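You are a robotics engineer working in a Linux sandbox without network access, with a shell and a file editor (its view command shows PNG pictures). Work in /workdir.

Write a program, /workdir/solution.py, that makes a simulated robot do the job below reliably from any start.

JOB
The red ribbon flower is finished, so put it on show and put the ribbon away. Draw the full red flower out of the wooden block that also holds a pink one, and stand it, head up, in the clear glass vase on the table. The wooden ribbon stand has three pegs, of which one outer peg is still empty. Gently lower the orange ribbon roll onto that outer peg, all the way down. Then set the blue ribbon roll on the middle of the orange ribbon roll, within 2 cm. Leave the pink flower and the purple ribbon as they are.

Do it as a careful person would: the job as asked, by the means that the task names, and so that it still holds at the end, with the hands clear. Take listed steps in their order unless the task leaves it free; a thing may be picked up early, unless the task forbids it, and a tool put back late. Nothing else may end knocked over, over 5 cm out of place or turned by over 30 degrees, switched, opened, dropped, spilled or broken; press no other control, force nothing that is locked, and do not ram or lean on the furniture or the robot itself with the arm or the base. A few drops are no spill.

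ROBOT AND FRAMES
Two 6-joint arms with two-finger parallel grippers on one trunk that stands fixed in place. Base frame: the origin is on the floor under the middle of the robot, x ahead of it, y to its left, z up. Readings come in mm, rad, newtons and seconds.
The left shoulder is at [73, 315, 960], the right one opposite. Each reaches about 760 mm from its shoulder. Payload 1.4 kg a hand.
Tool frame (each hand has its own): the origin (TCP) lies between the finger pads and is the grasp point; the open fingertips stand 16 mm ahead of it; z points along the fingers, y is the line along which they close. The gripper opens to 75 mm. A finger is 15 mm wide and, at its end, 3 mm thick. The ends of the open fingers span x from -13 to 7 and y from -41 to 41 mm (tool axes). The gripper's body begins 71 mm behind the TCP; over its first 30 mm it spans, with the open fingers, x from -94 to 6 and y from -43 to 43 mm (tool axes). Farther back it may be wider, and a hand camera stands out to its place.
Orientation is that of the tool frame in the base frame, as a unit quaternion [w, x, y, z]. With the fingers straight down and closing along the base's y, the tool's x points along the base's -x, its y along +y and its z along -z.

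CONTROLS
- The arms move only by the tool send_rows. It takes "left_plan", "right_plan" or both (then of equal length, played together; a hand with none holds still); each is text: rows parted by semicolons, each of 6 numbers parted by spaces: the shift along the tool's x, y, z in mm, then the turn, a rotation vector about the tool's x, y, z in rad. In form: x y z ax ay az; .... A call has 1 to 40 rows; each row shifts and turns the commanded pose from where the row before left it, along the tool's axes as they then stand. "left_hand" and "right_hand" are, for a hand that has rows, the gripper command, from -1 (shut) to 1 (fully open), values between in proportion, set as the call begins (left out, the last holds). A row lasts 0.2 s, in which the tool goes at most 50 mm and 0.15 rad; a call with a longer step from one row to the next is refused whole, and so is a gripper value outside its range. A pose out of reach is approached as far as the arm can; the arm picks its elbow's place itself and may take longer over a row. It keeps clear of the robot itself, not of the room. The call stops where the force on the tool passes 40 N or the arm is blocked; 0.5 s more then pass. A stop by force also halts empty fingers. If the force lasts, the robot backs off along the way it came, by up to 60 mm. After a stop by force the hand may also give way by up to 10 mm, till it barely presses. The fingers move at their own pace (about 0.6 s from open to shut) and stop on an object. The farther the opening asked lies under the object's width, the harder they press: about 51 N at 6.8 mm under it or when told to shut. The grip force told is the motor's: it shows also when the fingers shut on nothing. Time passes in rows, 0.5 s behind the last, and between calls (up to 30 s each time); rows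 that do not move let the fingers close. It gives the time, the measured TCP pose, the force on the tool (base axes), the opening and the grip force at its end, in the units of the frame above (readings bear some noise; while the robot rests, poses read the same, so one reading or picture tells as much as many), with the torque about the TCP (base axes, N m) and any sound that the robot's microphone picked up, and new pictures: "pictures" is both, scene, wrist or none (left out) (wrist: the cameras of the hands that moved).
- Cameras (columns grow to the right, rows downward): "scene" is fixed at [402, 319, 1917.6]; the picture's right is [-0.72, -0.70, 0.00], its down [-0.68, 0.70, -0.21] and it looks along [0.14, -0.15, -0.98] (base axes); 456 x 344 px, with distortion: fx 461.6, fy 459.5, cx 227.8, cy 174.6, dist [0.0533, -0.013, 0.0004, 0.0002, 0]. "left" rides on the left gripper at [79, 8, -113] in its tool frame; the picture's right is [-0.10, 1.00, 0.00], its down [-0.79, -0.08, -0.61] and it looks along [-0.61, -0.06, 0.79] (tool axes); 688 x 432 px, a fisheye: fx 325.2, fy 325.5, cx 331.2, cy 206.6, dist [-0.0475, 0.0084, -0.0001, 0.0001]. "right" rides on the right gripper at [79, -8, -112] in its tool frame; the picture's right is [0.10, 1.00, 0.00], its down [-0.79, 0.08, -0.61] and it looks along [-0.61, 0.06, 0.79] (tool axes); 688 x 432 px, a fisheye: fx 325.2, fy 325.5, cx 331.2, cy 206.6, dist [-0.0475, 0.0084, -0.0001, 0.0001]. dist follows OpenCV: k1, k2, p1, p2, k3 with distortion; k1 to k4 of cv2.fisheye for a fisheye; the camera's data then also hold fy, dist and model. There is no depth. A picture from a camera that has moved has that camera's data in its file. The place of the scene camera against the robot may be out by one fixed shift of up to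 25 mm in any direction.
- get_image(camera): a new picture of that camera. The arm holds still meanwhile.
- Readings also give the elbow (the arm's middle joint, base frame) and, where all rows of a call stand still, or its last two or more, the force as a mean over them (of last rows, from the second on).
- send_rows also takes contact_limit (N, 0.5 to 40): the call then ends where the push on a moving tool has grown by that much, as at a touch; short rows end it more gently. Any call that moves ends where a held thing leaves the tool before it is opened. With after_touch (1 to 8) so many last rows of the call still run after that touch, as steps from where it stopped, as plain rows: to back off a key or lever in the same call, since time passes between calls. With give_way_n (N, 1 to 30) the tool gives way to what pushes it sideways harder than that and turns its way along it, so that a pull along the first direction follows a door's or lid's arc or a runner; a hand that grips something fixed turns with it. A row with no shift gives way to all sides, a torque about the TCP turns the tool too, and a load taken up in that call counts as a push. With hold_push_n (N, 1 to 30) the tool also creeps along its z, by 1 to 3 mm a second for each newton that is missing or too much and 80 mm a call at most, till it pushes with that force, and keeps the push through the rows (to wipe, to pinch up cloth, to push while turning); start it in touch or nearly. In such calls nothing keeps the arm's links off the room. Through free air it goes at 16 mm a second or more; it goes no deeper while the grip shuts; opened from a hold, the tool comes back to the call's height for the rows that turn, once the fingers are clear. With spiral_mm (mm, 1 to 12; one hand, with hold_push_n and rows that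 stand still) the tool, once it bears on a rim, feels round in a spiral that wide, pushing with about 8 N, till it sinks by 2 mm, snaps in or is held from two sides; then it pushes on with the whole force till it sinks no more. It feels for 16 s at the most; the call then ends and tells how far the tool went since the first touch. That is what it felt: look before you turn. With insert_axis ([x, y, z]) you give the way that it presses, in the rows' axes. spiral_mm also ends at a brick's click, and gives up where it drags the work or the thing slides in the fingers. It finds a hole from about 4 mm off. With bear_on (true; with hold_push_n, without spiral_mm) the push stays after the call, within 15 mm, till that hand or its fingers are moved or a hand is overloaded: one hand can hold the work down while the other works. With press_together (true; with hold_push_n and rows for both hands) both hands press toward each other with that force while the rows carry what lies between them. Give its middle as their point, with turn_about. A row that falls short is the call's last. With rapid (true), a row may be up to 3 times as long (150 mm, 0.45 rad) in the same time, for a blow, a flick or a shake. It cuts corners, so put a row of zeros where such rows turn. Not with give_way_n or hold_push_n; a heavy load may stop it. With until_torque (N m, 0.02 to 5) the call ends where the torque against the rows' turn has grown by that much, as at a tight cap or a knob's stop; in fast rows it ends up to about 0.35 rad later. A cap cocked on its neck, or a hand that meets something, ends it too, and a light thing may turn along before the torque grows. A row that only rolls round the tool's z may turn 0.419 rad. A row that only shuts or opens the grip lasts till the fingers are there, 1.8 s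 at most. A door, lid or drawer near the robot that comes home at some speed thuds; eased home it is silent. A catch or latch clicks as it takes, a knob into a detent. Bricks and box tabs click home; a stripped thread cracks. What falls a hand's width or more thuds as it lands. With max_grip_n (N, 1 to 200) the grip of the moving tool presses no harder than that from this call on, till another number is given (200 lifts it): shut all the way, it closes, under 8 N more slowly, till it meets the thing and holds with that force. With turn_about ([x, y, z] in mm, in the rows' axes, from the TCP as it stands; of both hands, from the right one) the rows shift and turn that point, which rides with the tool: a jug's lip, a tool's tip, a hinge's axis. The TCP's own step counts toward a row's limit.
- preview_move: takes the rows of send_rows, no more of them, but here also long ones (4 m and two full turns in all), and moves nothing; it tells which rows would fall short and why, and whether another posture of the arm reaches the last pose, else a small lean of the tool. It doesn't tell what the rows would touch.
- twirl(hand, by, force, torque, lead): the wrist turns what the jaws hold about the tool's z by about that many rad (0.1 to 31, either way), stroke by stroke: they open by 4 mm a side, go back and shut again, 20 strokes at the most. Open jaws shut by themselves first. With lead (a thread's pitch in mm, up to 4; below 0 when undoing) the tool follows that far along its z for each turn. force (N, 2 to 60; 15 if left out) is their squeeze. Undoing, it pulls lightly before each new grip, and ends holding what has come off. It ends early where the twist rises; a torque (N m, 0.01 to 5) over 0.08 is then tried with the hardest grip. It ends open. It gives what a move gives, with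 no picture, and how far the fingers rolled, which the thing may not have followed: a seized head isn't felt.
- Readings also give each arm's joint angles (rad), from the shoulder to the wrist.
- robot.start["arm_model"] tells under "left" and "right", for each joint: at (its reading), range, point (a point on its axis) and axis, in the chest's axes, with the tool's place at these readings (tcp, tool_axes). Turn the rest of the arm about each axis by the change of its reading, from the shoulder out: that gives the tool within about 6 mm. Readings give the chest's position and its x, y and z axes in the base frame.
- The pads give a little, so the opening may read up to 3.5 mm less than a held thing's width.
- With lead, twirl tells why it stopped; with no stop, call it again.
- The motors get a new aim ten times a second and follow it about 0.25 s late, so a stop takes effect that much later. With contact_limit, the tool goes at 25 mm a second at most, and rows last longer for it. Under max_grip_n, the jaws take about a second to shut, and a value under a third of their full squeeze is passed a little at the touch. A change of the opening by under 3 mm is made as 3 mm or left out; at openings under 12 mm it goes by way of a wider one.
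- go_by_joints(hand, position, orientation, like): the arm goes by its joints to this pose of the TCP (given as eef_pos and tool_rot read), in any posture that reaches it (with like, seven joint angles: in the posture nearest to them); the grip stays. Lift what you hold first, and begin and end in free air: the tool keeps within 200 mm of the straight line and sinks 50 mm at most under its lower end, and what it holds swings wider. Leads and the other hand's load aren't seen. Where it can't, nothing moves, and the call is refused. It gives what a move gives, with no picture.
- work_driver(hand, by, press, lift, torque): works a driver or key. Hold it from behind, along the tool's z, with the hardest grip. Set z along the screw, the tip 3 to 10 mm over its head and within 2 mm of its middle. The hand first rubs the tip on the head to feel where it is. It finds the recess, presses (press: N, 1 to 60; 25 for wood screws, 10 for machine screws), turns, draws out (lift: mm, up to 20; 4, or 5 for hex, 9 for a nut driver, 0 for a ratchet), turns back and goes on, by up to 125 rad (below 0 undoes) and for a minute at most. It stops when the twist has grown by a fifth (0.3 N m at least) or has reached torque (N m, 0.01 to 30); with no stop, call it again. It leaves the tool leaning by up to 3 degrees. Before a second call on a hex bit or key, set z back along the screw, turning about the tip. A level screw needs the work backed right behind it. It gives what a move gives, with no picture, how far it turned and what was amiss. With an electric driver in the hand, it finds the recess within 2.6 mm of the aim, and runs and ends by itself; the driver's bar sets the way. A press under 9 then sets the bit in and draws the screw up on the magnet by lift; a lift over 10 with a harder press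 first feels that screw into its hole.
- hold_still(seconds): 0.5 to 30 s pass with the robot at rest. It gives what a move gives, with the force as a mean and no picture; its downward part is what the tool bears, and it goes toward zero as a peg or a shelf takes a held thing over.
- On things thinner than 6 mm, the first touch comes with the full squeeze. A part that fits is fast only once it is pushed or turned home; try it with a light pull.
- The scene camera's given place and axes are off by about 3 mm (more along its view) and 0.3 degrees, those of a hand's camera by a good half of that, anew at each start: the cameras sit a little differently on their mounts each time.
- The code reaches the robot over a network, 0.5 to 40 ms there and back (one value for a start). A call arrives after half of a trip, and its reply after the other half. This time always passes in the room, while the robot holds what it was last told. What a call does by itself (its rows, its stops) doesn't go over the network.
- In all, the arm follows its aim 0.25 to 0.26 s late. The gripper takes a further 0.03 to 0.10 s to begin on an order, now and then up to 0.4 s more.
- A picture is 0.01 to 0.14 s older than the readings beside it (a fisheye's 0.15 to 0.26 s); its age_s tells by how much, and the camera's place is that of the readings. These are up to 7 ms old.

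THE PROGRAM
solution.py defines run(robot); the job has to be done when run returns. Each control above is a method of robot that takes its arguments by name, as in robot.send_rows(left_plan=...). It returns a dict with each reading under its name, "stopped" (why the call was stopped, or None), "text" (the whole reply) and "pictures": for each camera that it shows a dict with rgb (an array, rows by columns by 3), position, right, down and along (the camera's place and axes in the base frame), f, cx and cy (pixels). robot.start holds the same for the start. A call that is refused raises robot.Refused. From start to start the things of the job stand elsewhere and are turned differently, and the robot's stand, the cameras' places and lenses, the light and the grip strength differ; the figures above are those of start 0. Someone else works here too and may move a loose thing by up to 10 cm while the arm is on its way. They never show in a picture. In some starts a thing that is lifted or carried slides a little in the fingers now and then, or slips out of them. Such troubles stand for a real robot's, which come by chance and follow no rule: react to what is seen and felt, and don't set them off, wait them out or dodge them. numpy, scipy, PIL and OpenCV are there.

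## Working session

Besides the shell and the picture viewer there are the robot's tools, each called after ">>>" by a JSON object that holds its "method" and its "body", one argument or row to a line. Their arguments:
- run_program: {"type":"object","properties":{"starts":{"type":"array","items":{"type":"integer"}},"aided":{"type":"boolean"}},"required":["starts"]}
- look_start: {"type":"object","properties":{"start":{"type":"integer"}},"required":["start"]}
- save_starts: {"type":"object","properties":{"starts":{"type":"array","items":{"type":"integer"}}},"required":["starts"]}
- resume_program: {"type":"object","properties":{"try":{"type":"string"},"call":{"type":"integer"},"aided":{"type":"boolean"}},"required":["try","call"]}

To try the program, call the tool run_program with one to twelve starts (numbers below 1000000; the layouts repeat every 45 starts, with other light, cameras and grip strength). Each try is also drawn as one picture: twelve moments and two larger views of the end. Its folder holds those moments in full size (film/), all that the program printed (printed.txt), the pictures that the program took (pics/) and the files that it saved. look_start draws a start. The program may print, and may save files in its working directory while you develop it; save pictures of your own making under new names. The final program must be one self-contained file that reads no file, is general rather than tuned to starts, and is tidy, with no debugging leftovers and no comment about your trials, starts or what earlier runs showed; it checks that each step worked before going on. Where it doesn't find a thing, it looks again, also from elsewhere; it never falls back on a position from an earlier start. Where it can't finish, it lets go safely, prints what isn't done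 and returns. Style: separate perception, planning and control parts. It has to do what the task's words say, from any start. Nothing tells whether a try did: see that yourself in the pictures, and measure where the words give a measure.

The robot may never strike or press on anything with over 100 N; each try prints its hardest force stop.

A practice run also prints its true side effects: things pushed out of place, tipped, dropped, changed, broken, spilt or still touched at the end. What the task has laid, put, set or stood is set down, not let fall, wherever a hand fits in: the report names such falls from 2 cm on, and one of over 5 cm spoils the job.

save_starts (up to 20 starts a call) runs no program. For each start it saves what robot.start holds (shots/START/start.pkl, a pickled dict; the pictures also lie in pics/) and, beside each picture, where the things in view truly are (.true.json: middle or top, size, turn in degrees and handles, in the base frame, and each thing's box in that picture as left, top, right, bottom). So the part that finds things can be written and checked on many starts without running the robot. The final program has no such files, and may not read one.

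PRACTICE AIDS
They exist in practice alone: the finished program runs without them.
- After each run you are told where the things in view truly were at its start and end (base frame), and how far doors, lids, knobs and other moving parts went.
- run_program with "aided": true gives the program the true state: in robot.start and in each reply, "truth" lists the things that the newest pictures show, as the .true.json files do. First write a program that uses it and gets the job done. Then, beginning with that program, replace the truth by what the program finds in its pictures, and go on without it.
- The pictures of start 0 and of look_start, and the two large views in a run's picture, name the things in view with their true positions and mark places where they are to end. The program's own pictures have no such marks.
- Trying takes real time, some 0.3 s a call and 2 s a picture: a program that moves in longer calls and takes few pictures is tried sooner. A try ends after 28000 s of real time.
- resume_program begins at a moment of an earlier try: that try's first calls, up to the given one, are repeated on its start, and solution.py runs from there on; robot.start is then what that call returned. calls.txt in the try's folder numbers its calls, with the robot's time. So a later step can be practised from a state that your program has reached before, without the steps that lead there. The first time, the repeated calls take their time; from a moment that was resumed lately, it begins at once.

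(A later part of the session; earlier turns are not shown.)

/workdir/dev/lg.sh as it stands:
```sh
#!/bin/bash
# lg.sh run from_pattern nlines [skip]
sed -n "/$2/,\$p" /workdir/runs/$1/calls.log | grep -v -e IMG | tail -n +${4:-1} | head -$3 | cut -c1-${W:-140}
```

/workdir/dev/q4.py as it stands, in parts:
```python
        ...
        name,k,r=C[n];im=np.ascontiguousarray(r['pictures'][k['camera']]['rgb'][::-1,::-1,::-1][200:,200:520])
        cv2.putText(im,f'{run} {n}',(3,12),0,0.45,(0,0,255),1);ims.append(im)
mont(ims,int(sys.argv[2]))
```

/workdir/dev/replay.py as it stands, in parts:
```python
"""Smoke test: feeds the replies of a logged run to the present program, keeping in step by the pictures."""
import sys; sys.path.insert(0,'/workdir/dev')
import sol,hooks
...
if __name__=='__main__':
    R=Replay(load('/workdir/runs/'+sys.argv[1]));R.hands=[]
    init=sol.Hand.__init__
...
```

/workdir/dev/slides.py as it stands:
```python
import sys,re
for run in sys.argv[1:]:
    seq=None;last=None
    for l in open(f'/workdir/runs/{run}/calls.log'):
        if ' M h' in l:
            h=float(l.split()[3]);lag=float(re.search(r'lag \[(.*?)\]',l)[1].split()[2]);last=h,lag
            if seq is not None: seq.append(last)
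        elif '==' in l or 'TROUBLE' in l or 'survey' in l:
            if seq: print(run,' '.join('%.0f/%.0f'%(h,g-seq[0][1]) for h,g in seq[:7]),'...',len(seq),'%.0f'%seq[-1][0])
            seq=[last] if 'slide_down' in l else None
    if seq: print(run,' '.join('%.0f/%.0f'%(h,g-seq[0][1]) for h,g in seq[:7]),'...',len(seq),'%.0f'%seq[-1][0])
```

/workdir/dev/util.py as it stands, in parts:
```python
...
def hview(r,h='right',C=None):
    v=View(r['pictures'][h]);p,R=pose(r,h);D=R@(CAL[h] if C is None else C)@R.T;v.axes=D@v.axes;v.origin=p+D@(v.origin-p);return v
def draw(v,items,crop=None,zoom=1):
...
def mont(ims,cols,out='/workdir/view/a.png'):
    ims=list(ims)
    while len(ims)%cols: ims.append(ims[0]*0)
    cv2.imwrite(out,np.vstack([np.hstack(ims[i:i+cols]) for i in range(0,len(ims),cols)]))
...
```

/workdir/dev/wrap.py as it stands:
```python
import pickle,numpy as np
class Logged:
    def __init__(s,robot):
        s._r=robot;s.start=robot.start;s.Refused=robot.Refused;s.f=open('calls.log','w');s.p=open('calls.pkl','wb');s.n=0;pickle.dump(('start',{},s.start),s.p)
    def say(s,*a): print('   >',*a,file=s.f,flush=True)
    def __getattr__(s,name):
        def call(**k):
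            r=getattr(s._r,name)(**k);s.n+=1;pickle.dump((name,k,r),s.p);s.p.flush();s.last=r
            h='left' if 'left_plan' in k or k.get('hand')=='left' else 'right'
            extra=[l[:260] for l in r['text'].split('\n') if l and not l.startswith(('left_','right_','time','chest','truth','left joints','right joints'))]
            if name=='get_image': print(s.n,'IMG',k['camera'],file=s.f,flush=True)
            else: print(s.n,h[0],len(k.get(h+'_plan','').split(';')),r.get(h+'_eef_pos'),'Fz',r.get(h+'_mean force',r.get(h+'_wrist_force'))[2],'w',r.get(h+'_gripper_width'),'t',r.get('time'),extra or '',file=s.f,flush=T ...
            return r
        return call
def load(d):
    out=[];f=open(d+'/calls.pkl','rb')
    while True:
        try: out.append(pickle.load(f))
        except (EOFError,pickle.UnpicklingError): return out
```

>>> {"method": "run_program", "body": {
  "starts": [90,135,180,96,116],
  "aided": true
}}

```text
start 90: the program ran to its end; ended at 290 s after 172 calls; force stops 0; side effects: none; picture: runs/030_start90/film.png
truly, at the start (base frame, mm): finished flower middle [671.0, 480.0, 868.0], turned -90.0 degrees; glass vase middle [564.0, 234.0, 825.0], turned -84.0 degrees; ribbon roll middle [576.0, -68.0, 772.0], turned -24.0 degrees; third ribbon stand peg top [680.0, 35.0, 776.0], turned -90.0 degrees; ribbon roll middle [544.0, 133.0, 772.0], turned -34.0 degrees; glued petal middle [489.0, 483.0, 954.0], its own corners [[496.0, 491.0, 949.0], [481.0, 493.0, 963.0], [479.0, 476.0, 962.0], [495.0, 474.0, 949.0]], 84% lying open; glued petal middle [505.0, 506.0, 954.0], its own corners [[515.0, 503.0, 949.0], [508.0, 518.0, 962.0], [493.0, 511.0, 962.0], [500.0, 496.0, 949.0]], 84% lying open; glued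 petal middle [496.0, 480.0, 965.0], its own corners [[500.0, 488.0, 958.0], [493.0, 488.0, 977.0], [493.0, 472.0, 977.0], [500.0, 472.0, 958.0]], 44% lying open; glued petal middle [516.0, 500.0, 966.0], its own corners [[524.0, 497.0, 959.0], [523.0, 503.0, 979.0], [507.0, 503.0, 978.0], [508.0, 496.0, 958.0]], 42% lying open; finished flower middle [521.0, 480.0, 868.0], turned -90.0 degrees; glued petal middle [501.0, 456.0, 954.0], its own corners [[498.0, 466.0, 948.0], [489.0, 454.0, 963.0], [503.0, 444.0, 963.0], [512.0, 458.0, 950.0]], 82% lying open; glued petal middle [533.0, 503.0, 955.0], its own corners [[536.0, 492.0, 951.0], [545.0, 505.0, 965.0], [532.0, 515.0, 964.0], [523.0, 502.0, 950.0]], 78% lying open; glued petal middle [515.0, 461.0, 966.0], its own corners [[507.0, 464.0, 958.0], [506.0, 458.0, 978.0], [522.0, 457.0, 979.0], [524.0, 463.0, 959.0]], 38% lying open; glued petal middle [536.0, 480.0, 967.0], its own corners [[533.0, 472.0, 959.0], [539.0, 472.0, 979.0], [538.0, 488.0, 979.0], [533.0, 488.0, 959.0]], 37% lying open; glued petal middle [526.0, 454.0, 955.0], its own corners [[516.0, 457.0, 950.0], [521.0, 442.0, 964.0], [537.0, 448.0, 965.0], [532.0, 463.0, 951.0]], 81% lying open; glued petal middle [545.0, 476.0, 956.0], its own corners [[537.0, 469.0, 950.0], [552.0, 467.0, 965.0], [554.0, 483.0, 966.0], [540.0, 485.0, 950.0]], 80% lying open
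truly, at the end (base frame, mm): finished flower middle [579.0, 229.0, 858.0], turned -161.0 degrees; glass vase middle [564.0, 234.0, 825.0], turned -84.0 degrees; ribbon roll middle [676.0, 35.0, 788.0], turned 5.0 degrees; third ribbon stand peg top [676.0, 35.0, 776.0], turned -91.0 degrees; ribbon roll middle [675.0, 35.0, 813.0], turned -57.0 degrees; glued petal middle [485.0, 483.0, 954.0], its own corners [[493.0, 490.0, 949.0], [477.0, 492.0, 962.0], [475.0, 476.0, 962.0], [491.0, 474.0, 949.0]], 83% lying open; glued petal middle [493.0, 480.0, 965.0], its own corners [[496.0, 488.0, 958.0], [490.0, 488.0, 977.0], [489.0, 471.0, 977.0], [496.0, 471.0, 958.0]], 42% lying open; glued petal middle [498.0, 456.0, 954.0], its own corners [[494.0, 466.0, 948.0], [485.0, 453.0, 963.0], [499.0, 444.0, 963.0], [509.0, 457.0, 950.0]], 82% lying open; glued petal middle [501.0, 505.0, 954.0], its own corners [[512.0, 503.0, 949.0], [504.0, 517.0, 962.0], [489.0, 510.0, 962.0], [497.0, 496.0, 949.0]], 84% lying open; glued petal middle [512.0, 499.0, 966.0], its own corners [[521.0, 496.0, 959.0], [520.0, 502.0, 979.0], [503.0, 502.0, 978.0], [504.0, 496.0, 958.0]], 37% lying open; glued petal middle [523.0, 453.0, 955.0], its own corners [[513.0, 457.0, 950.0], [517.0, 442.0, 964.0], [533.0, 448.0, 965.0], [528.0, 462.0, 951.0]], 80% lying open; glued petal middle [532.0, 480.0, 967.0], its own corners [[529.0, 471.0, 959.0], [535.0, 471.0, 979.0], [534.0, 488.0, 979.0], [529.0, 488.0, 959.0]], 38% lying open; glued petal middle [530.0, 502.0, 956.0], its own corners [[533.0, 492.0, 951.0], [541.0, 504.0, 965.0], [528.0, 514.0, 964.0], [520.0, 502.0, 950.0]], 78% lying open; finished flower middle [517.0, 480.0, 868.0], turned -90.0 degrees; glued petal middle [541.0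, 476.0, 956.0], its own corners [[534.0, 468.0, 950.0], [548.0, 466.0, 965.0], [550.0, 483.0, 966.0], [536.0, 485.0, 950.0]], 80% lying open; flower stand middle [597.0, 480.0, 785.0], turned -90.0 degrees

start 135: the program ran to its end; ended at 615 s after 364 calls; force stops 0; side effects: none; picture: runs/030_start135/film.png
truly, at the start (base frame, mm): finished flower middle [671.0, 480.0, 868.0], turned -90.0 degrees; glass vase middle [564.0, 234.0, 825.0], turned -84.0 degrees; ribbon roll middle [576.0, -68.0, 772.0], turned -24.0 degrees; third ribbon stand peg top [680.0, 35.0, 776.0], turned -90.0 degrees; ribbon roll middle [544.0, 133.0, 772.0], turned -34.0 degrees; glued petal middle [489.0, 483.0, 954.0], its own corners [[496.0, 491.0, 949.0], [481.0, 493.0, 963.0], [479.0, 476.0, 962.0], [495.0, 474.0, 949.0]], 84% lying open; glued petal middle [505.0, 506.0, 954.0], its own corners [[515.0, 503.0, 949.0], [508.0, 518.0, 962.0], [493.0, 511.0, 962.0], [500.0, 496.0, 949.0]], 84% lying open; glued petal middle [496.0, 480.0, 965.0], its own corners [[500.0, 488.0, 958.0], [493.0, 488.0, 977.0], [493.0, 472.0, 977.0], [500.0, 472.0, 958.0]], 44% lying open; glued petal middle [516.0, 500.0, 966.0], its own corners [[524.0, 497.0, 959.0], [523.0, 503.0, 979.0], [507.0, 503.0, 978.0], [508.0, 496.0, 958.0]], 42% lying open; finished flower middle [521.0, 480.0, 868.0], turned -90.0 degrees; glued petal middle [501.0, 456.0, 954.0], its own corners [[498.0, 466.0, 948.0], [489.0, 454.0, 963.0], [503.0, 444.0, 963.0], [512.0, 458.0, 950.0]], 82% lying open; glued petal middle [533.0, 503.0, 955.0], its own corners [[536.0, 492.0, 951.0], [545.0, 505.0, 965.0], [532.0, 515.0, 964.0], [523.0, 502.0, 950.0]], 78% lying open; glued petal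 middle [515.0, 461.0, 966.0], its own corners [[507.0, 464.0, 958.0], [506.0, 458.0, 978.0], [522.0, 457.0, 979.0], [524.0, 463.0, 959.0]], 38% lying open; glued petal middle [536.0, 480.0, 967.0], its own corners [[533.0, 472.0, 959.0], [539.0, 472.0, 979.0], [538.0, 488.0, 979.0], [533.0, 488.0, 959.0]], 37% lying open; glued petal middle [526.0, 454.0, 955.0], its own corners [[516.0, 457.0, 950.0], [521.0, 442.0, 964.0], [537.0, 448.0, 965.0], [532.0, 463.0, 951.0]], 81% lying open; glued petal middle [545.0, 476.0, 956.0], its own corners [[537.0, 469.0, 950.0], [552.0, 467.0, 965.0], [554.0, 483.0, 966.0], [540.0, 485.0, 950.0]], 80% lying open
truly, at the end (base frame, mm): finished flower middle [580.0, 230.0, 858.0], turned -160.0 degrees; glass vase middle [564.0, 234.0, 825.0], turned -84.0 degrees; ribbon roll middle [689.0, 30.0, 788.0], turned -5.0 degrees; third ribbon stand peg top [688.0, 31.0, 776.0], turned -88.0 degrees; ribbon roll middle [689.0, 30.0, 814.0], turned -42.0 degrees; glued petal middle [487.0, 484.0, 954.0], its own corners [[495.0, 491.0, 949.0], [479.0, 493.0, 963.0], [477.0, 477.0, 962.0], [493.0, 475.0, 949.0]], 82% lying open; glued petal middle [499.0, 457.0, 954.0], its own corners [[496.0, 467.0, 949.0], [487.0, 454.0, 963.0], [501.0, 445.0, 963.0], [510.0, 458.0, 950.0]], 80% lying open; glued petal middle [503.0, 506.0, 954.0], its own corners [[514.0, 503.0, 949.0], [506.0, 518.0, 962.0], [491.0, 511.0, 962.0], [498.0, 497.0, 949.0]], 84% lying open; glued petal middle [514.0, 500.0, 966.0], its own corners [[523.0, 497.0, 959.0], [522.0, 503.0, 979.0], [505.0, 503.0, 978.0], [506.0, 497.0, 958.0]], 41% lying open; glued petal middle [524.0, 454.0, 956.0], its own corners [[514.0, 458.0, 950.0], [519.0, 443.0, 964.0],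 [535.0, 449.0, 965.0], [530.0, 463.0, 951.0]], 81% lying open; glued petal middle [534.0, 481.0, 967.0], its own corners [[531.0, 472.0, 959.0], [537.0, 472.0, 979.0], [536.0, 489.0, 979.0], [531.0, 489.0, 959.0]], 39% lying open; glued petal middle [532.0, 503.0, 955.0], its own corners [[534.0, 493.0, 951.0], [543.0, 505.0, 964.0], [530.0, 515.0, 964.0], [521.0, 503.0, 950.0]], 80% lying open; finished flower middle [519.0, 480.0, 868.0], turned -90.0 degrees; glued petal middle [543.0, 476.0, 956.0], its own corners [[535.0, 469.0, 950.0], [550.0, 467.0, 965.0], [552.0, 484.0, 966.0], [538.0, 486.0, 950.0]], 77% lying open; flower stand middle [598.0, 480.0, 785.0], turned -90.0 degrees; glued petal middle [592.0, 232.0, 947.0], its own corners [[601.0, 235.0, 941.0], [589.0, 240.0, 958.0], [586.0, 229.0, 959.0], [596.0, 223.0, 942.0]], 52% lying open
Trouble: the orange roll is not where it was
Trouble: the orange roll does not go down the peg

start 180: the program ran to its end; ended at 269 s after 166 calls; force stops 0; side effects: none; picture: runs/030_start180/film.png
truly, at the start (base frame, mm): finished flower middle [671.0, 480.0, 868.0], turned -90.0 degrees; glass vase middle [564.0, 234.0, 825.0], turned -84.0 degrees; ribbon roll middle [576.0, -68.0, 772.0], turned -24.0 degrees; third ribbon stand peg top [680.0, 35.0, 776.0], turned -90.0 degrees; ribbon roll middle [544.0, 133.0, 772.0], turned -34.0 degrees; glued petal middle [489.0, 483.0, 954.0], its own corners [[496.0, 491.0, 949.0], [481.0, 493.0, 963.0], [479.0, 476.0, 962.0], [495.0, 474.0, 949.0]], 84% lying open; glued petal middle [505.0, 506.0, 954.0], its own corners [[515.0, 503.0, 949.0], [508.0, 518.0, 962.0], [493.0, 511.0, 962.0], [500.0, 496.0, 949.0]], 84% lying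 open; glued petal middle [496.0, 480.0, 965.0], its own corners [[500.0, 488.0, 958.0], [493.0, 488.0, 977.0], [493.0, 472.0, 977.0], [500.0, 472.0, 958.0]], 44% lying open; glued petal middle [516.0, 500.0, 966.0], its own corners [[524.0, 497.0, 959.0], [523.0, 503.0, 979.0], [507.0, 503.0, 978.0], [508.0, 496.0, 958.0]], 42% lying open; finished flower middle [521.0, 480.0, 868.0], turned -90.0 degrees; glued petal middle [501.0, 456.0, 954.0], its own corners [[498.0, 466.0, 948.0], [489.0, 454.0, 963.0], [503.0, 444.0, 963.0], [512.0, 458.0, 950.0]], 82% lying open; glued petal middle [533.0, 503.0, 955.0], its own corners [[536.0, 492.0, 951.0], [545.0, 505.0, 965.0], [532.0, 515.0, 964.0], [523.0, 502.0, 950.0]], 78% lying open; glued petal middle [515.0, 461.0, 966.0], its own corners [[507.0, 464.0, 958.0], [506.0, 458.0, 978.0], [522.0, 457.0, 979.0], [524.0, 463.0, 959.0]], 38% lying open; glued petal middle [536.0, 480.0, 967.0], its own corners [[533.0, 472.0, 959.0], [539.0, 472.0, 979.0], [538.0, 488.0, 979.0], [533.0, 488.0, 959.0]], 37% lying open; glued petal middle [526.0, 454.0, 955.0], its own corners [[516.0, 457.0, 950.0], [521.0, 442.0, 964.0], [537.0, 448.0, 965.0], [532.0, 463.0, 951.0]], 81% lying open; glued petal middle [545.0, 476.0, 956.0], its own corners [[537.0, 469.0, 950.0], [552.0, 467.0, 965.0], [554.0, 483.0, 966.0], [540.0, 485.0, 950.0]], 80% lying open
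truly, at the end (base frame, mm): finished flower middle [578.0, 226.0, 858.0], turned -162.0 degrees; glass vase middle [564.0, 234.0, 825.0], turned -85.0 degrees; ribbon roll middle [682.0, 32.0, 788.0], turned 6.0 degrees; third ribbon stand peg top [683.0, 32.0, 776.0], turned -89.0 degrees; ribbon roll middle [684.0, 31.0, 813.0], turned -54.0 degrees; glued petal middle [484.0, 486.0, 953.0], its own corners [[492.0, 493.0, 948.0], [476.0, 495.0, 962.0], [474.0, 479.0, 962.0], [490.0, 477.0, 949.0]], 86% lying open; glued petal middle [492.0, 483.0, 965.0], its own corners [[495.0, 491.0, 957.0], [488.0, 491.0, 977.0], [488.0, 474.0, 977.0], [495.0, 474.0, 957.0]], 44% lying open; glued petal middle [496.0, 459.0, 954.0], its own corners [[493.0, 468.0, 948.0], [484.0, 456.0, 963.0], [498.0, 447.0, 963.0], [507.0, 460.0, 950.0]], 83% lying open; glued petal middle [500.0, 508.0, 953.0], its own corners [[511.0, 505.0, 949.0], [503.0, 520.0, 961.0], [488.0, 513.0, 961.0], [495.0, 498.0, 948.0]], 84% lying open; glued petal middle [511.0, 502.0, 966.0], its own corners [[520.0, 499.0, 959.0], [518.0, 505.0, 978.0], [502.0, 505.0, 977.0], [503.0, 499.0, 958.0]], 43% lying open; glued petal middle [521.0, 456.0, 956.0], its own corners [[511.0, 459.0, 950.0], [516.0, 445.0, 964.0], [531.0, 451.0, 965.0], [527.0, 465.0, 951.0]], 81% lying open; glued petal middle [531.0, 482.0, 967.0], its own corners [[528.0, 474.0, 959.0], [534.0, 474.0, 979.0], [533.0, 491.0, 979.0], [528.0, 491.0, 959.0]], 36% lying open; glued petal middle [529.0, 505.0, 955.0], its own corners [[531.0, 494.0, 951.0], [540.0, 507.0, 964.0], [527.0, 517.0, 964.0], [518.0, 505.0, 949.0]], 78% lying open; finished flower middle [517.0, 481.0, 868.0], turned -90.0 degrees; glued petal middle [540.0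, 478.0, 956.0], its own corners [[532.0, 471.0, 951.0], [547.0, 469.0, 965.0], [549.0, 485.0, 966.0], [535.0, 487.0, 950.0]], 81% lying open; flower stand middle [597.0, 480.0, 785.0], turned -90.0 degrees

start 96: the program ran to its end; ended at 213 s after 127 calls; force stops 1, the hardest at 40 N; side effects: none; picture: runs/030_start96/film.png
truly, at the start (base frame, mm): finished flower middle [671.0, 380.0, 868.0], turned -90.0 degrees; glass vase middle [524.0, 219.0, 825.0], turned 127.0 degrees; ribbon roll middle [577.0, -138.0, 772.0], turned -9.0 degrees; third ribbon stand peg top [680.0, -65.0, 776.0], turned -90.0 degrees; ribbon roll middle [591.0, 74.0, 772.0], turned -2.0 degrees; glued petal middle [505.0, 406.0, 954.0], its own corners [[515.0, 403.0, 949.0], [508.0, 418.0, 962.0], [493.0, 411.0, 962.0], [500.0, 396.0, 949.0]], 84% lying open; glued petal middle [489.0, 383.0, 954.0], its own corners [[496.0, 391.0, 949.0], [481.0, 393.0, 963.0], [479.0, 376.0, 962.0], [495.0, 374.0, 949.0]], 84% lying open; ribbon end middle [580.0, -114.0, 773.0], its own corners [[605.0, -135.0, 760.0], [549.0, -118.0, 760.0], [548.0, -118.0, 785.0], [605.0, -135.0, 785.0]], 16% lying open; glued petal middle [497.0, 380.0, 965.0], its own corners [[500.0, 388.0, 958.0], [493.0, 388.0, 977.0], [493.0, 372.0, 977.0], [500.0, 372.0, 958.0]], 44% lying open; glued petal middle [516.0, 400.0, 966.0], its own corners [[524.0, 397.0, 959.0], [523.0, 403.0, 979.0], [507.0, 403.0, 978.0], [508.0, 396.0, 958.0]], 42% lying open; finished flower middle [521.0, 380.0, 868.0], turned -90.0 degrees; glued petal middle [533.0, 403.0, 955.0], its own corners [[536.0, 392.0, 951.0], [545.0, 405.0, 965.0], [532.0, 415.0, 964.0], [523.0, 402.0, 950.0]], 78%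 lying open; glued petal middle [501.0, 356.0, 954.0], its own corners [[498.0, 366.0, 948.0], [489.0, 354.0, 963.0], [503.0, 344.0, 963.0], [512.0, 358.0, 950.0]], 82% lying open; glued petal middle [515.0, 361.0, 966.0], its own corners [[507.0, 364.0, 958.0], [506.0, 358.0, 978.0], [522.0, 357.0, 979.0], [524.0, 363.0, 959.0]], 38% lying open; glued petal middle [536.0, 380.0, 967.0], its own corners [[533.0, 372.0, 959.0], [539.0, 372.0, 979.0], [538.0, 388.0, 979.0], [533.0, 388.0, 959.0]], 37% lying open; glued petal middle [545.0, 376.0, 956.0], its own corners [[537.0, 369.0, 950.0], [552.0, 367.0, 965.0], [554.0, 383.0, 966.0], [540.0, 385.0, 950.0]], 80% lying open
truly, at the end (base frame, mm): finished flower middle [539.0, 224.0, 858.0], turned -12.0 degrees; glass vase middle [524.0, 219.0, 825.0], turned 127.0 degrees; ribbon roll middle [578.0, -162.0, 772.0], turned 15.0 degrees; third ribbon stand peg top [680.0, -65.0, 776.0], turned -90.0 degrees; ribbon roll middle [591.0, 74.0, 772.0], turned -2.0 degrees; glued petal middle [489.0, 383.0, 954.0], its own corners [[496.0, 391.0, 949.0], [481.0, 393.0, 963.0], [478.0, 376.0, 962.0], [495.0, 374.0, 949.0]], 86% lying open; glued petal middle [496.0, 380.0, 965.0], its own corners [[500.0, 388.0, 958.0], [493.0, 388.0, 977.0], [493.0, 372.0, 977.0], [500.0, 372.0, 958.0]], 44% lying open; glued petal middle [504.0, 406.0, 954.0], its own corners [[515.0, 403.0, 949.0], [508.0, 418.0, 962.0], [493.0, 411.0, 962.0], [500.0, 396.0, 949.0]], 86% lying open; glued petal middle [516.0, 400.0, 966.0], its own corners [[524.0, 397.0, 959.0], [523.0, 403.0, 979.0], [507.0, 402.0, 978.0], [508.0, 396.0, 958.0]], 41% lying open; glued petal middle [501.0, 356.0, 954.0], its own corners [[498.0, 366.0, 948.0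], [489.0, 354.0, 963.0], [503.0, 344.0, 963.0], [512.0, 358.0, 950.0]], 83% lying open; glued petal middle [515.0, 361.0, 966.0], its own corners [[507.0, 364.0, 958.0], [506.0, 358.0, 978.0], [522.0, 357.0, 979.0], [524.0, 363.0, 959.0]], 39% lying open; glued petal middle [533.0, 403.0, 955.0], its own corners [[536.0, 392.0, 951.0], [545.0, 405.0, 965.0], [531.0, 415.0, 964.0], [523.0, 402.0, 950.0]], 77% lying open; glued petal middle [536.0, 380.0, 967.0], its own corners [[533.0, 372.0, 959.0], [539.0, 372.0, 979.0], [538.0, 388.0, 979.0], [533.0, 388.0, 959.0]], 37% lying open; glued petal middle [526.0, 354.0, 955.0], its own corners [[516.0, 357.0, 950.0], [521.0, 342.0, 964.0], [536.0, 348.0, 965.0], [532.0, 363.0, 951.0]], 81% lying open; finished flower middle [520.0, 380.0, 868.0], turned -90.0 degrees; glued petal middle [544.0, 376.0, 956.0], its own corners [[537.0, 369.0, 950.0], [552.0, 367.0, 965.0], [554.0, 383.0, 966.0], [540.0, 385.0, 950.0]], 80% lying open
Trouble: the orange roll is not seen well in the fingers
Trouble: the orange roll is not where it was
Trouble: the orange roll is not where it was
Trouble: the orange roll is not seen well in the fingers
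Not done: the orange and the blue roll are not on the peg.

start 116: the program ran to its end; ended at 262 s after 173 calls; force stops 0; side effects: none; picture: runs/030_start116/film.png
truly, at the start (base frame, mm): finished flower middle [671.0, 380.0, 868.0], turned -90.0 degrees; glass vase middle [572.0, 154.0, 825.0], turned -28.0 degrees; ribbon roll middle [529.0, -185.0, 772.0], turned 151.0 degrees; third ribbon stand peg top [680.0, -65.0, 776.0], turned -90.0 degrees; ribbon roll middle [564.0, 27.0, 772.0], turned 167.0 degrees; ribbon end middle [518.0, -207.0, 773.0], its own corners [[502.0, -179.0, 760.0], [549.0, -214.0, 760.0], [549.0, -214.0, 785.0], [502.0, -179.0, 785.0]], 16% lying open; glued petal middle [505.0, 406.0, 954.0], its own corners [[515.0, 403.0, 949.0], [508.0, 418.0, 962.0], [493.0, 411.0, 962.0], [500.0, 396.0, 949.0]], 84% lying open; glued petal middle [489.0, 383.0, 954.0], its own corners [[496.0, 391.0, 949.0], [481.0, 393.0, 963.0], [479.0, 376.0, 962.0], [495.0, 374.0, 949.0]], 84% lying open; glued petal middle [496.0, 380.0, 965.0], its own corners [[500.0, 388.0, 958.0], [493.0, 388.0, 977.0], [493.0, 372.0, 977.0], [500.0, 372.0, 958.0]], 44% lying open; glued petal middle [516.0, 400.0, 966.0], its own corners [[524.0, 397.0, 959.0], [523.0, 403.0, 979.0], [507.0, 403.0, 978.0], [508.0, 396.0, 958.0]], 42% lying open; finished flower middle [521.0, 380.0, 868.0], turned -90.0 degrees; glued petal middle [533.0, 403.0, 955.0], its own corners [[536.0, 392.0, 951.0], [545.0, 405.0, 965.0], [532.0, 415.0, 964.0], [523.0, 402.0, 950.0]], 78% lying open; glued petal middle [501.0, 356.0, 954.0], its own corners [[498.0, 366.0, 948.0], [489.0, 354.0, 963.0], [503.0, 344.0, 963.0], [512.0, 358.0, 950.0]],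 82% lying open; glued petal middle [515.0, 361.0, 966.0], its own corners [[507.0, 364.0, 958.0], [506.0, 358.0, 978.0], [522.0, 357.0, 979.0], [524.0, 363.0, 959.0]], 38% lying open; glued petal middle [536.0, 380.0, 967.0], its own corners [[533.0, 372.0, 959.0], [539.0, 372.0, 979.0], [538.0, 388.0, 979.0], [533.0, 388.0, 959.0]], 37% lying open; glued petal middle [545.0, 376.0, 956.0], its own corners [[537.0, 369.0, 950.0], [552.0, 367.0, 965.0], [554.0, 383.0, 966.0], [540.0, 385.0, 950.0]], 80% lying open
truly, at the end (base frame, mm): finished flower middle [587.0, 150.0, 858.0], turned -50.0 degrees; glass vase middle [572.0, 154.0, 825.0], turned -28.0 degrees; ribbon roll middle [686.0, -63.0, 788.0], turned 114.0 degrees; third ribbon stand peg top [685.0, -64.0, 776.0], turned -89.0 degrees; ribbon roll middle [686.0, -64.0, 813.0], turned 154.0 degrees; glued petal middle [489.0, 383.0, 954.0], its own corners [[496.0, 391.0, 949.0], [481.0, 393.0, 962.0], [478.0, 376.0, 962.0], [495.0, 374.0, 949.0]], 86% lying open; glued petal middle [504.0, 406.0, 954.0], its own corners [[515.0, 403.0, 949.0], [508.0, 418.0, 962.0], [493.0, 411.0, 962.0], [500.0, 396.0, 949.0]], 86% lying open; glued petal middle [516.0, 400.0, 966.0], its own corners [[524.0, 397.0, 959.0], [523.0, 403.0, 979.0], [507.0, 402.0, 978.0], [508.0, 396.0, 958.0]], 41% lying open; glued petal middle [501.0, 356.0, 954.0], its own corners [[498.0, 366.0, 948.0], [489.0, 354.0, 963.0], [503.0, 344.0, 963.0], [512.0, 358.0, 950.0]], 83% lying open; glued petal middle [515.0, 361.0, 966.0], its own corners [[507.0, 364.0, 958.0], [506.0, 358.0, 978.0], [522.0, 357.0, 979.0], [524.0, 363.0, 959.0]], 39% lying open; glued petal middle [533.0, 403.0, 955.0], its own corners [[536.0, 392.0,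 951.0], [545.0, 405.0, 965.0], [531.0, 414.0, 964.0], [523.0, 402.0, 950.0]], 77% lying open; glued petal middle [535.0, 380.0, 967.0], its own corners [[533.0, 372.0, 959.0], [538.0, 372.0, 979.0], [538.0, 388.0, 979.0], [533.0, 388.0, 959.0]], 37% lying open; glued petal middle [526.0, 354.0, 955.0], its own corners [[516.0, 357.0, 950.0], [521.0, 342.0, 964.0], [536.0, 348.0, 965.0], [532.0, 363.0, 951.0]], 81% lying open; finished flower middle [520.0, 380.0, 868.0], turned -90.0 degrees; glued petal middle [544.0, 376.0, 956.0], its own corners [[537.0, 369.0, 950.0], [552.0, 367.0, 965.0], [553.0, 383.0, 966.0], [540.0, 385.0, 950.0]], 80% lying open; flower stand middle [600.0, 380.0, 785.0], turned -90.0 degrees
```

```bash
cd /workdir; W=150 dev/lg.sh 030_start96 'plan_roll' 100 | grep -v offs
```

```text
   > plan_roll ('right', np.float64(0.8726646259971648))
   > == locate_stand orange
38 r 23 [588.6, -66.1, 911.9] Fz 0.4 w 74.9 t 75.4 
   > fit_near at [678.8  18.4 750.4] lean [1.7 0.7] yaw 91 sup 0.85
   > == pick_roll orange
40 r 5 [588.7, -66.1, 912.0] Fz -0.84 w 74.9 t 77.7 
41 r 4 [544.3, -138.7, 855.0] Fz -0.5 w 74.9 t 79.0 
   > fit_roll at [ 578.6 -138.3  759.9] lean [-0.   0.1] yaw 5 sup 0.92
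43 r 7 [565.3, -137.9, 828.5] Fz -0.6 w 74.9 t 81.4 
   > fit_roll at [ 579.6 -136.4  759.6] lean [0.  0.6] yaw 1 sup 0.88
45 r 5 [572.5, -136.9, 807.8] Fz 1.0 w 74.9 t 83.1 
46 r 2 [576.1, -136.8, 805.5] Fz 1.6 w 74.9 t 84.0 
   > fit_roll at [ 580.3 -138.1  759.5] lean [0.2 0.5] yaw -1 sup 0.87
48 r 4 [580.6, -141.3, 783.6] Fz 1.0 w 74.9 t 85.4 
   > fit_roll at [ 580.8 -138.6  759.6] lean [0.4 0.2] yaw 1 sup 0.76
50 r 3 [580.7, -141.5, 774.2] Fz 1.3 w 74.9 t 86.7 
51 r 5 [588.1, -139.0, 779.2] Fz 1.57 w 54.0 t 92.2 
52 r 8 [577.4, -143.8, 813.5] Fz -2.6 w 54.0 t 94.3 
   > fit_held_roll at [ 576.8 -141.4  797.5] lean [1.6 1.2] yaw 1 sup 0.21
   > TROUBLE the orange roll is not seen well in the fingers
54 r 2 [577.0, -142.7, 813.6] Fz -2.2 w 54.0 t 95.4 
55 r 9 [584.7, -138.5, 789.6] Fz 1.1 w 53.6 t 97.8 
56 r 4 [583.6, -140.2, 780.6] Fz 3.4 w 53.6 t 99.6 
57 r 3 [583.8, -139.9, 780.1] Fz 3.5 w 53.6 t 100.7 
58 r 2 [584.0, -140.4, 780.1] Fz 3.8 w 53.6 t 101.6 
59 r 2 [584.1, -140.1, 779.9] Fz 5.8 w 53.6 t 102.5 
60 r 2 [584.5, -140.8, 779.8] Fz 5.1 w 53.6 t 103.5 
61 r 2 [584.7, -140.4, 779.7] Fz 7.6 w 53.6 t 104.4 
62 r 2 [584.7, -140.0, 779.5] Fz 6.0 w 53.6 t 105.3 
63 r 2 [585.2, -141.0, 779.2] Fz 8.3 w 53.6 t 106.2 
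64 r 5 [582.1, -140.8, 770.1] Fz 9.08 w 74.5 t 107.1 ['stops so far: 1, the hardest at 40 N', 'stopped in row 1 (right hand): the force on the tool pa
65 r 6 [572.6, -144.2, 818.1] Fz -1.8 w 74.5 t 108.8 ['stops so far: 1, the hardest at 40 N']
66 r 19 [229.8, -472.7, 1007.6] Fz 0.3 w 74.5 t 113.2 ['stops so far: 1, the hardest at 40 N']
   > survey orange[ 578. -126.  760.] blue[592.  82. 760.] vase[528. 226. 760.] pink[518. 384. 760.] purple[680. 112. 760.] stand[679.4  27.4 760. ] y
   > plan_roll ('right', np.float64(0.9075712110370514))
   > == locate_stand orange
68 r 22 [584.0, -61.7, 917.8] Fz -1.8 w 74.5 t 120.9 ['stops so far: 1, the hardest at 40 N']
   > fit_near at [683.2  23.3 761.6] lean [ 0.2 -0.2] yaw 90 sup 0.83
   > == pick_roll orange
70 r 5 [585.1, -61.4, 918.8] Fz -0.22 w 74.5 t 123.2 ['stops so far: 1, the hardest at 40 N']
71 r 4 [551.1, -136.9, 877.1] Fz -1.0 w 74.5 t 124.5 ['stops so far: 1, the hardest at 40 N']
   > fit_roll at [ 578.8 -137.8  759.3] lean [-0.4 -0. ] yaw 11 sup 0.81
73 r 7 [576.0, -135.2, 849.1] Fz -1.8 w 74.5 t 126.9 ['stops so far: 1, the hardest at 40 N']
   > fit_roll at [ 579.  -135.7  760.9] lean [-0.2  0.3] yaw 7 sup 0.74
75 r 7 [574.0, -136.6, 808.2] Fz 2.9 w 74.5 t 129.0 ['stops so far: 1, the hardest at 40 N']
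   > fit_roll at [ 580.7 -137.1  759.6] lean [0.  0.4] yaw 5 sup 0.67
77 r 5 [583.5, -138.4, 784.4] Fz 1.6 w 74.5 t 130.8 ['stops so far: 1, the hardest at 40 N']
78 r 2 [584.8, -138.0, 785.7] Fz 1.1 w 74.5 t 131.7 ['stops so far: 1, the hardest at 40 N']
79 r 2 [581.9, -138.8, 782.4] Fz 0.7 w 74.5 t 132.6 ['stops so far: 1, the hardest at 40 N']
   > fit_roll at [ 584.  -140.   757.1] lean [3.9 2.4] yaw 4 sup 0.54
   > fit_roll at [634.4  -6.6 757.5] lean [ 0.2 -0.4] yaw 0 sup 0.08
   > TROUBLE the orange roll is not where it was
81 r 24 [232.2, -472.3, 1007.4] Fz -2.3 w 74.5 t 138.7 ['stops so far: 1, the hardest at 40 N']
   > survey orange[ 578. -126.  760.] blue[592.  82. 760.] vase[528. 226. 760.] pink[518. 384. 760.] purple[680. 112. 760.] stand[679.4  27.4 760. ] y
   > plan_roll ('right', np.float64(0.9075712110370514))
   > == locate_stand orange
83 r 22 [580.6, -64.8, 917.8] Fz -0.7 w 74.5 t 146.8 ['stops so far: 1, the hardest at 40 N']
   > fit_near at [682.8  22.5 760.8] lean [ 0.3 -0.1] yaw 90 sup 0.83
   > == pick_roll orange
85 r 5 [580.7, -64.7, 917.9] Fz -0.03 w 74.5 t 149.8 ['stops so far: 1, the hardest at 40 N']
86 r 4 [552.5, -134.9, 884.1] Fz 0.8 w 74.5 t 151.2 ['stops so far: 1, the hardest at 40 N']
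   > fit_roll at [ 578.2 -138.6  759.9] lean [-0. -0.] yaw 10 sup 0.80
88 r 7 [574.7, -136.9, 850.0] Fz -1.1 w 74.5 t 153.8 ['stops so far: 1, the hardest at 40 N']
   > fit_roll at [ 579.2 -136.6  760.7] lean [-0.4  0.3] yaw 8 sup 0.76
90 r 7 [577.2, -136.9, 806.6] Fz 2.5 w 74.5 t 155.8 ['stops so far: 1, the hardest at 40 N']
   > fit_roll at [ 580.4 -137.1  759.5] lean [0.1 0.3] yaw 5 sup 0.67
92 r 4 [578.9, -138.9, 784.0] Fz 2.0 w 74.5 t 157.4 ['stops so far: 1, the hardest at 40 N']
93 r 2 [582.2, -138.4, 783.9] Fz 2.4 w 74.5 t 158.3 ['stops so far: 1, the hardest at 40 N']
   > fit_roll at [ 580.5 -138.8  759.7] lean [0.4 0.2] yaw 4 sup 0.54
   > TROUBLE the orange roll is not where it was
95 r 23 [230.7, -473.0, 1010.3] Fz -1.1 w 74.5 t 163.8 ['stops so far: 1, the hardest at 40 N']
   > survey orange[ 578. -126.  760.] blue[592.  82. 760.] vase[528. 226. 760.] pink[518. 384. 760.] purple[680. 112. 760.] stand[679.4  27.4 760. ] y
   > plan_roll ('right', np.float64(0.9075712110370514))
   > == locate_stand orange
97 r 22 [579.8, -62.6, 917.9] Fz 0.3 w 74.5 t 171.6 ['stops so far: 1, the hardest at 40 N']
   > fit_near at [682.5  23.2 760.6] lean [ 0.2 -0.1] yaw 90 sup 0.83
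   > == pick_roll orange
99 r 5 [580.2, -63.1, 918.2] Fz -0.35 w 74.5 t 173.9 ['stops so far: 1, the hardest at 40 N']
100 r 4 [550.9, -132.0, 883.5] Fz 1.4 w 74.5 t 175.2 ['stops so far: 1, the hardest at 40 N']
   > fit_roll at [ 579.  -137.9  760.1] lean [-0.3 -0.1] yaw 10 sup 0.79
102 r 7 [575.4, -135.9, 850.0] Fz -0.4 w 74.5 t 177.5 ['stops so far: 1, the hardest at 40 N']
   > fit_roll at [ 578.2 -136.3  760. ] lean [-0.1  0.4] yaw 7 sup 0.74
104 r 7 [576.3, -137.2, 808.2] Fz 1.4 w 74.5 t 179.6 ['stops so far: 1, the hardest at 40 N']
   > fit_roll at [ 580.3 -137.8  759.7] lean [-0.   0.2] yaw 5 sup 0.67
```

```bash
cd /workdir; OMP_NUM_THREADS=1 python dev/slides.py $(ls runs | grep 030) | cut -c1-120;  OMP_NUM_THREADS=1 python dev/t_pre.py $(ls runs | grep -E '^030') 2>&1 | cut -c1-200; W=150 dev/lg.sh 030_start135 'pick_roll' 16 | grep -v offs
```

```text
030_start116 8/0 1/-1 -1/2 -2/8 -1/14 ... 5 -1
030_start116 5/0 -2/-1 -7/-1 -16/2 -24/6 -36/7 -50/4 ... 11 -79
030_start116 5/0 4/6 ... 2 4
030_start116 9/0 -0/-2 -4/1 -11/-1 -22/0 -33/1 -47/0 ... 12 -52
030_start135 6/0 0/0 0/6 ... 3 0
030_start135 7/0 0/1 0/7 ... 3 0
030_start135 6/0 0/0 0/6 ... 3 0
030_start135 6/0 0/0 0/6 ... 3 0
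030_start135 5/0 0/1 0/7 ... 3 0
030_start135 8/0 2/1 0/6 ... 3 0
030_start135 7/0 2/1 0/5 ... 3 0
030_start135 6/0 0/1 0/6 ... 3 0
030_start135 8/0 1/-1 1/4 ... 3 1
030_start135 4/0 0/3 0/8 ... 3 0
030_start135 7/0 0/-0 0/5 ... 3 0
030_start135 9/0 1/-2 0/3 1/10 ... 4 1
030_start135 8/0 -1/-3 -6/-1 -19/-3 -29/-1 -41/-1 -56/-3 ... 10 -78
030_start135 7/0 3/1 1/5 ... 3 1
030_start135 9/0 2/-1 -5/-3 -14/0 -31/-4 -40/-2 -52/-3 ... 11 -52
030_start180 11/0 3/-1 -0/-1 -6/1 -18/1 -29/2 -42/2 ... 10 -78
030_start180 4/0 1/2 -12/-5 -19/0 -28/3 -45/-2 -50/-0 ... 13 -53
030_start90 12/0 3/-3 -0/-1 -8/-2 -20/-2 -30/-1 -42/-1 ... 11 -78
030_start90 4/0 1/3 0/9 ... 3 0
030_start90 8/0 0/-1 -5/-0 -15/0 -26/2 -37/3 -51/1 ... 11 -53
030_start116 orange t50 true [  1.7   0.9 -19.7] pre ahead [ -3.5  -0.7  -1.2] up [ -1.1  -1.7  -1.6] | fit [ -1.2  -0.6  -2.5] sd 0.3
030_start116 blue   t50 true [ -1.4   0.8 -22.6] pre ahead [  2.9   2.3   2.1] up [  2.3   1.8   1.5] | fit [  2.3  -0.2  -1.1] sd 1.1
030_start135 orange t56 true [  3.5  -0.8 -19.3] pre ahead [ -4.2  -3.8  -3.7] up [ -2.2  -1.8  -1.9] | fit [ -3.8   1.9  -0.9] sd 0.4
030_start135 orange t56 true [  3.6  -0.7 -19.5] pre ahead [ -5.1  -3.7  -3.9] up [ -1.3  -1.0  -0.9] | fit [ -3.6   1.6  -0.2] sd 0.3
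030_start135 blue   t56 true [ -0.3  -0.1 -21.7] pre ahead [  0.9   0.9   1.6] up [  1.1   1.3   0.9] | fit [  0.6   0.4   0.3] sd 0.6
030_start180 orange t54 true [  2.6   1.1 -21.9] pre ahead [ -1.8  -1.2  -1.6] up [  3.6   3.8   3.7] | fit [ -1.1   0.6   3.0] sd 2.2
030_start180 blue   t54 true [  1.3   0.8 -21.0] pre ahead [ -0.6  -1.2  -1.2] up [  0.3   0.5   0.2] | fit [ -1.4   0.7   0.1] sd 0.6
030_start90  orange t54 true [ -1.7   0.4 -20.5] pre ahead [  2.4   3.0   3.0] up [ -0.6  -0.0  -0.3] | fit [  2.8   0.2   1.3] sd 1.2
030_start90  blue   t54 true [ -2.4   1.2 -23.8] pre ahead [  2.5   2.2   2.6] up [  2.8   2.9   2.7] | fit [  2.1  -0.2   0.0] sd 0.5
   > == pick_roll orange
41 l 5 [579.9, 70.6, 889.1] Fz 1.27 w 75.0 t 81.8 
42 l 9 [533.4, -6.4, 845.8] Fz 0.3 w 75.0 t 84.2 
   > fit_roll at [577.4 -70.9 760.2] lean [-0.9  1. ] yaw -19 sup 0.94
44 l 5 [569.6, -45.1, 824.9] Fz 2.0 w 75.0 t 86.3 
   > fit_roll at [581.  -67.  759.6] lean [-1.   0.6] yaw -16 sup 0.87
46 l 5 [574.1, -48.2, 791.9] Fz 1.9 w 75.0 t 88.0 
47 l 2 [579.2, -51.4, 796.7] Fz 1.1 w 75.0 t 89.0 
   > fit_roll at [580.3 -67.  759.3] lean [-0.5  0.3] yaw -15 sup 0.78
49 l 4 [581.4, -53.8, 780.1] Fz 2.3 w 75.0 t 90.4 
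50 l 2 [580.2, -53.4, 775.4] Fz 1.5 w 75.0 t 91.4 
   > fit_roll at [575.2 -71.8 756.9] lean [0.8 1.4] yaw -16 sup 0.24
   > fit_roll at [561.9 -49.4 758.5] lean [0.2 0.1] yaw 80 sup 0.29
```

```bash
cd /workdir; grep -E '^64 ' runs/030_start96/calls.log | cut -c1-600; grep offs runs/030_start96/calls.log | sed -n '3,9p'; python - <<'E'
import sys; sys.path.insert(0,'/workdir/dev')
from util import *
from wrap import load
ims=[]
for run,ns in [('030_start96',[47,49,53,80,94]),('030_start135',[48,51])]:
    C=load('/workdir/runs/'+run)
    for n in ns:
        name,k,r=C[n];im=r['pictures'][k['camera']]['rgb'][::-1,::-1,::-1]
        im=cv2.resize(np.ascontiguousarray(im[170:350,230:470]),None,fx=1.4,fy=1.4,interpolation=cv2.INTER_CUBIC)
        cv2.putText(im,f'{run} {n}',(3,12),0,0.45,(0,255,255),1);ims.append(im)
        print(n,[(t['centre'],t['yaw']) for t in r['truth'] if t['name']=='ribbon roll'])
mont(ims,4)
E
```

```text
64 r 5 [582.1, -140.8, 770.1] Fz 9.08 w 74.5 t 107.1 ['stops so far: 1, the hardest at 40 N', 'stopped in row 1 (right hand): the force on the tool passed its limit at 40 N (the readings are from after the stop); the commanded pose is now the measured one']
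   > offs [-0.1 -0.2 -0.1 -1.5 -0.5  0.5]
   > offs [-0.1 -0.2 -0.1 -1.5 -0.5  0.5]
   > offs [-0.  -0.2 -0.1 -1.6 -0.4  0.7]
   > offs [ 0.  -0.2 -0.1 -1.7 -0.4  0.8]
   > offs [ 0.1 -0.2 -0.2 -1.7 -0.5  0.8]
   > offs [ 0.  -0.1 -0.2 -1.8 -0.5  0.7]
   > offs [ 0.  -0.2 -0.2 -1.7 -0.5  0.7]
47 [([577.0, -138.0, 772.0], -9.0), ([591.0, 74.0, 772.0], -2.0), ([680.0, 105.0, 788.0], -173.0)]
49 [([577.0, -138.0, 772.0], -9.0), ([591.0, 74.0, 772.0], -2.0), ([680.0, 105.0, 788.0], -173.0)]
53 [([568.0, -141.0, 808.0], -3.0), ([591.0, 74.0, 772.0], -2.0), ([680.0, 105.0, 788.0], -173.0)]
80 [([577.0, -138.0, 772.0], -3.0), ([591.0, 74.0, 772.0], -2.0), ([680.0, 105.0, 788.0], -173.0)]
94 [([577.0, -138.0, 772.0], -3.0), ([591.0, 74.0, 772.0], -2.0), ([680.0, 105.0, 788.0], -173.0)]
48 [([576.0, -68.0, 772.0], -24.0), ([544.0, 133.0, 772.0], -34.0), ([680.0, 205.0, 788.0], -173.0)]
51 [([576.0, -68.0, 772.0], -24.0), ([544.0, 133.0, 772.0], -34.0), ([680.0, 205.0, 788.0], -173.0)]
```

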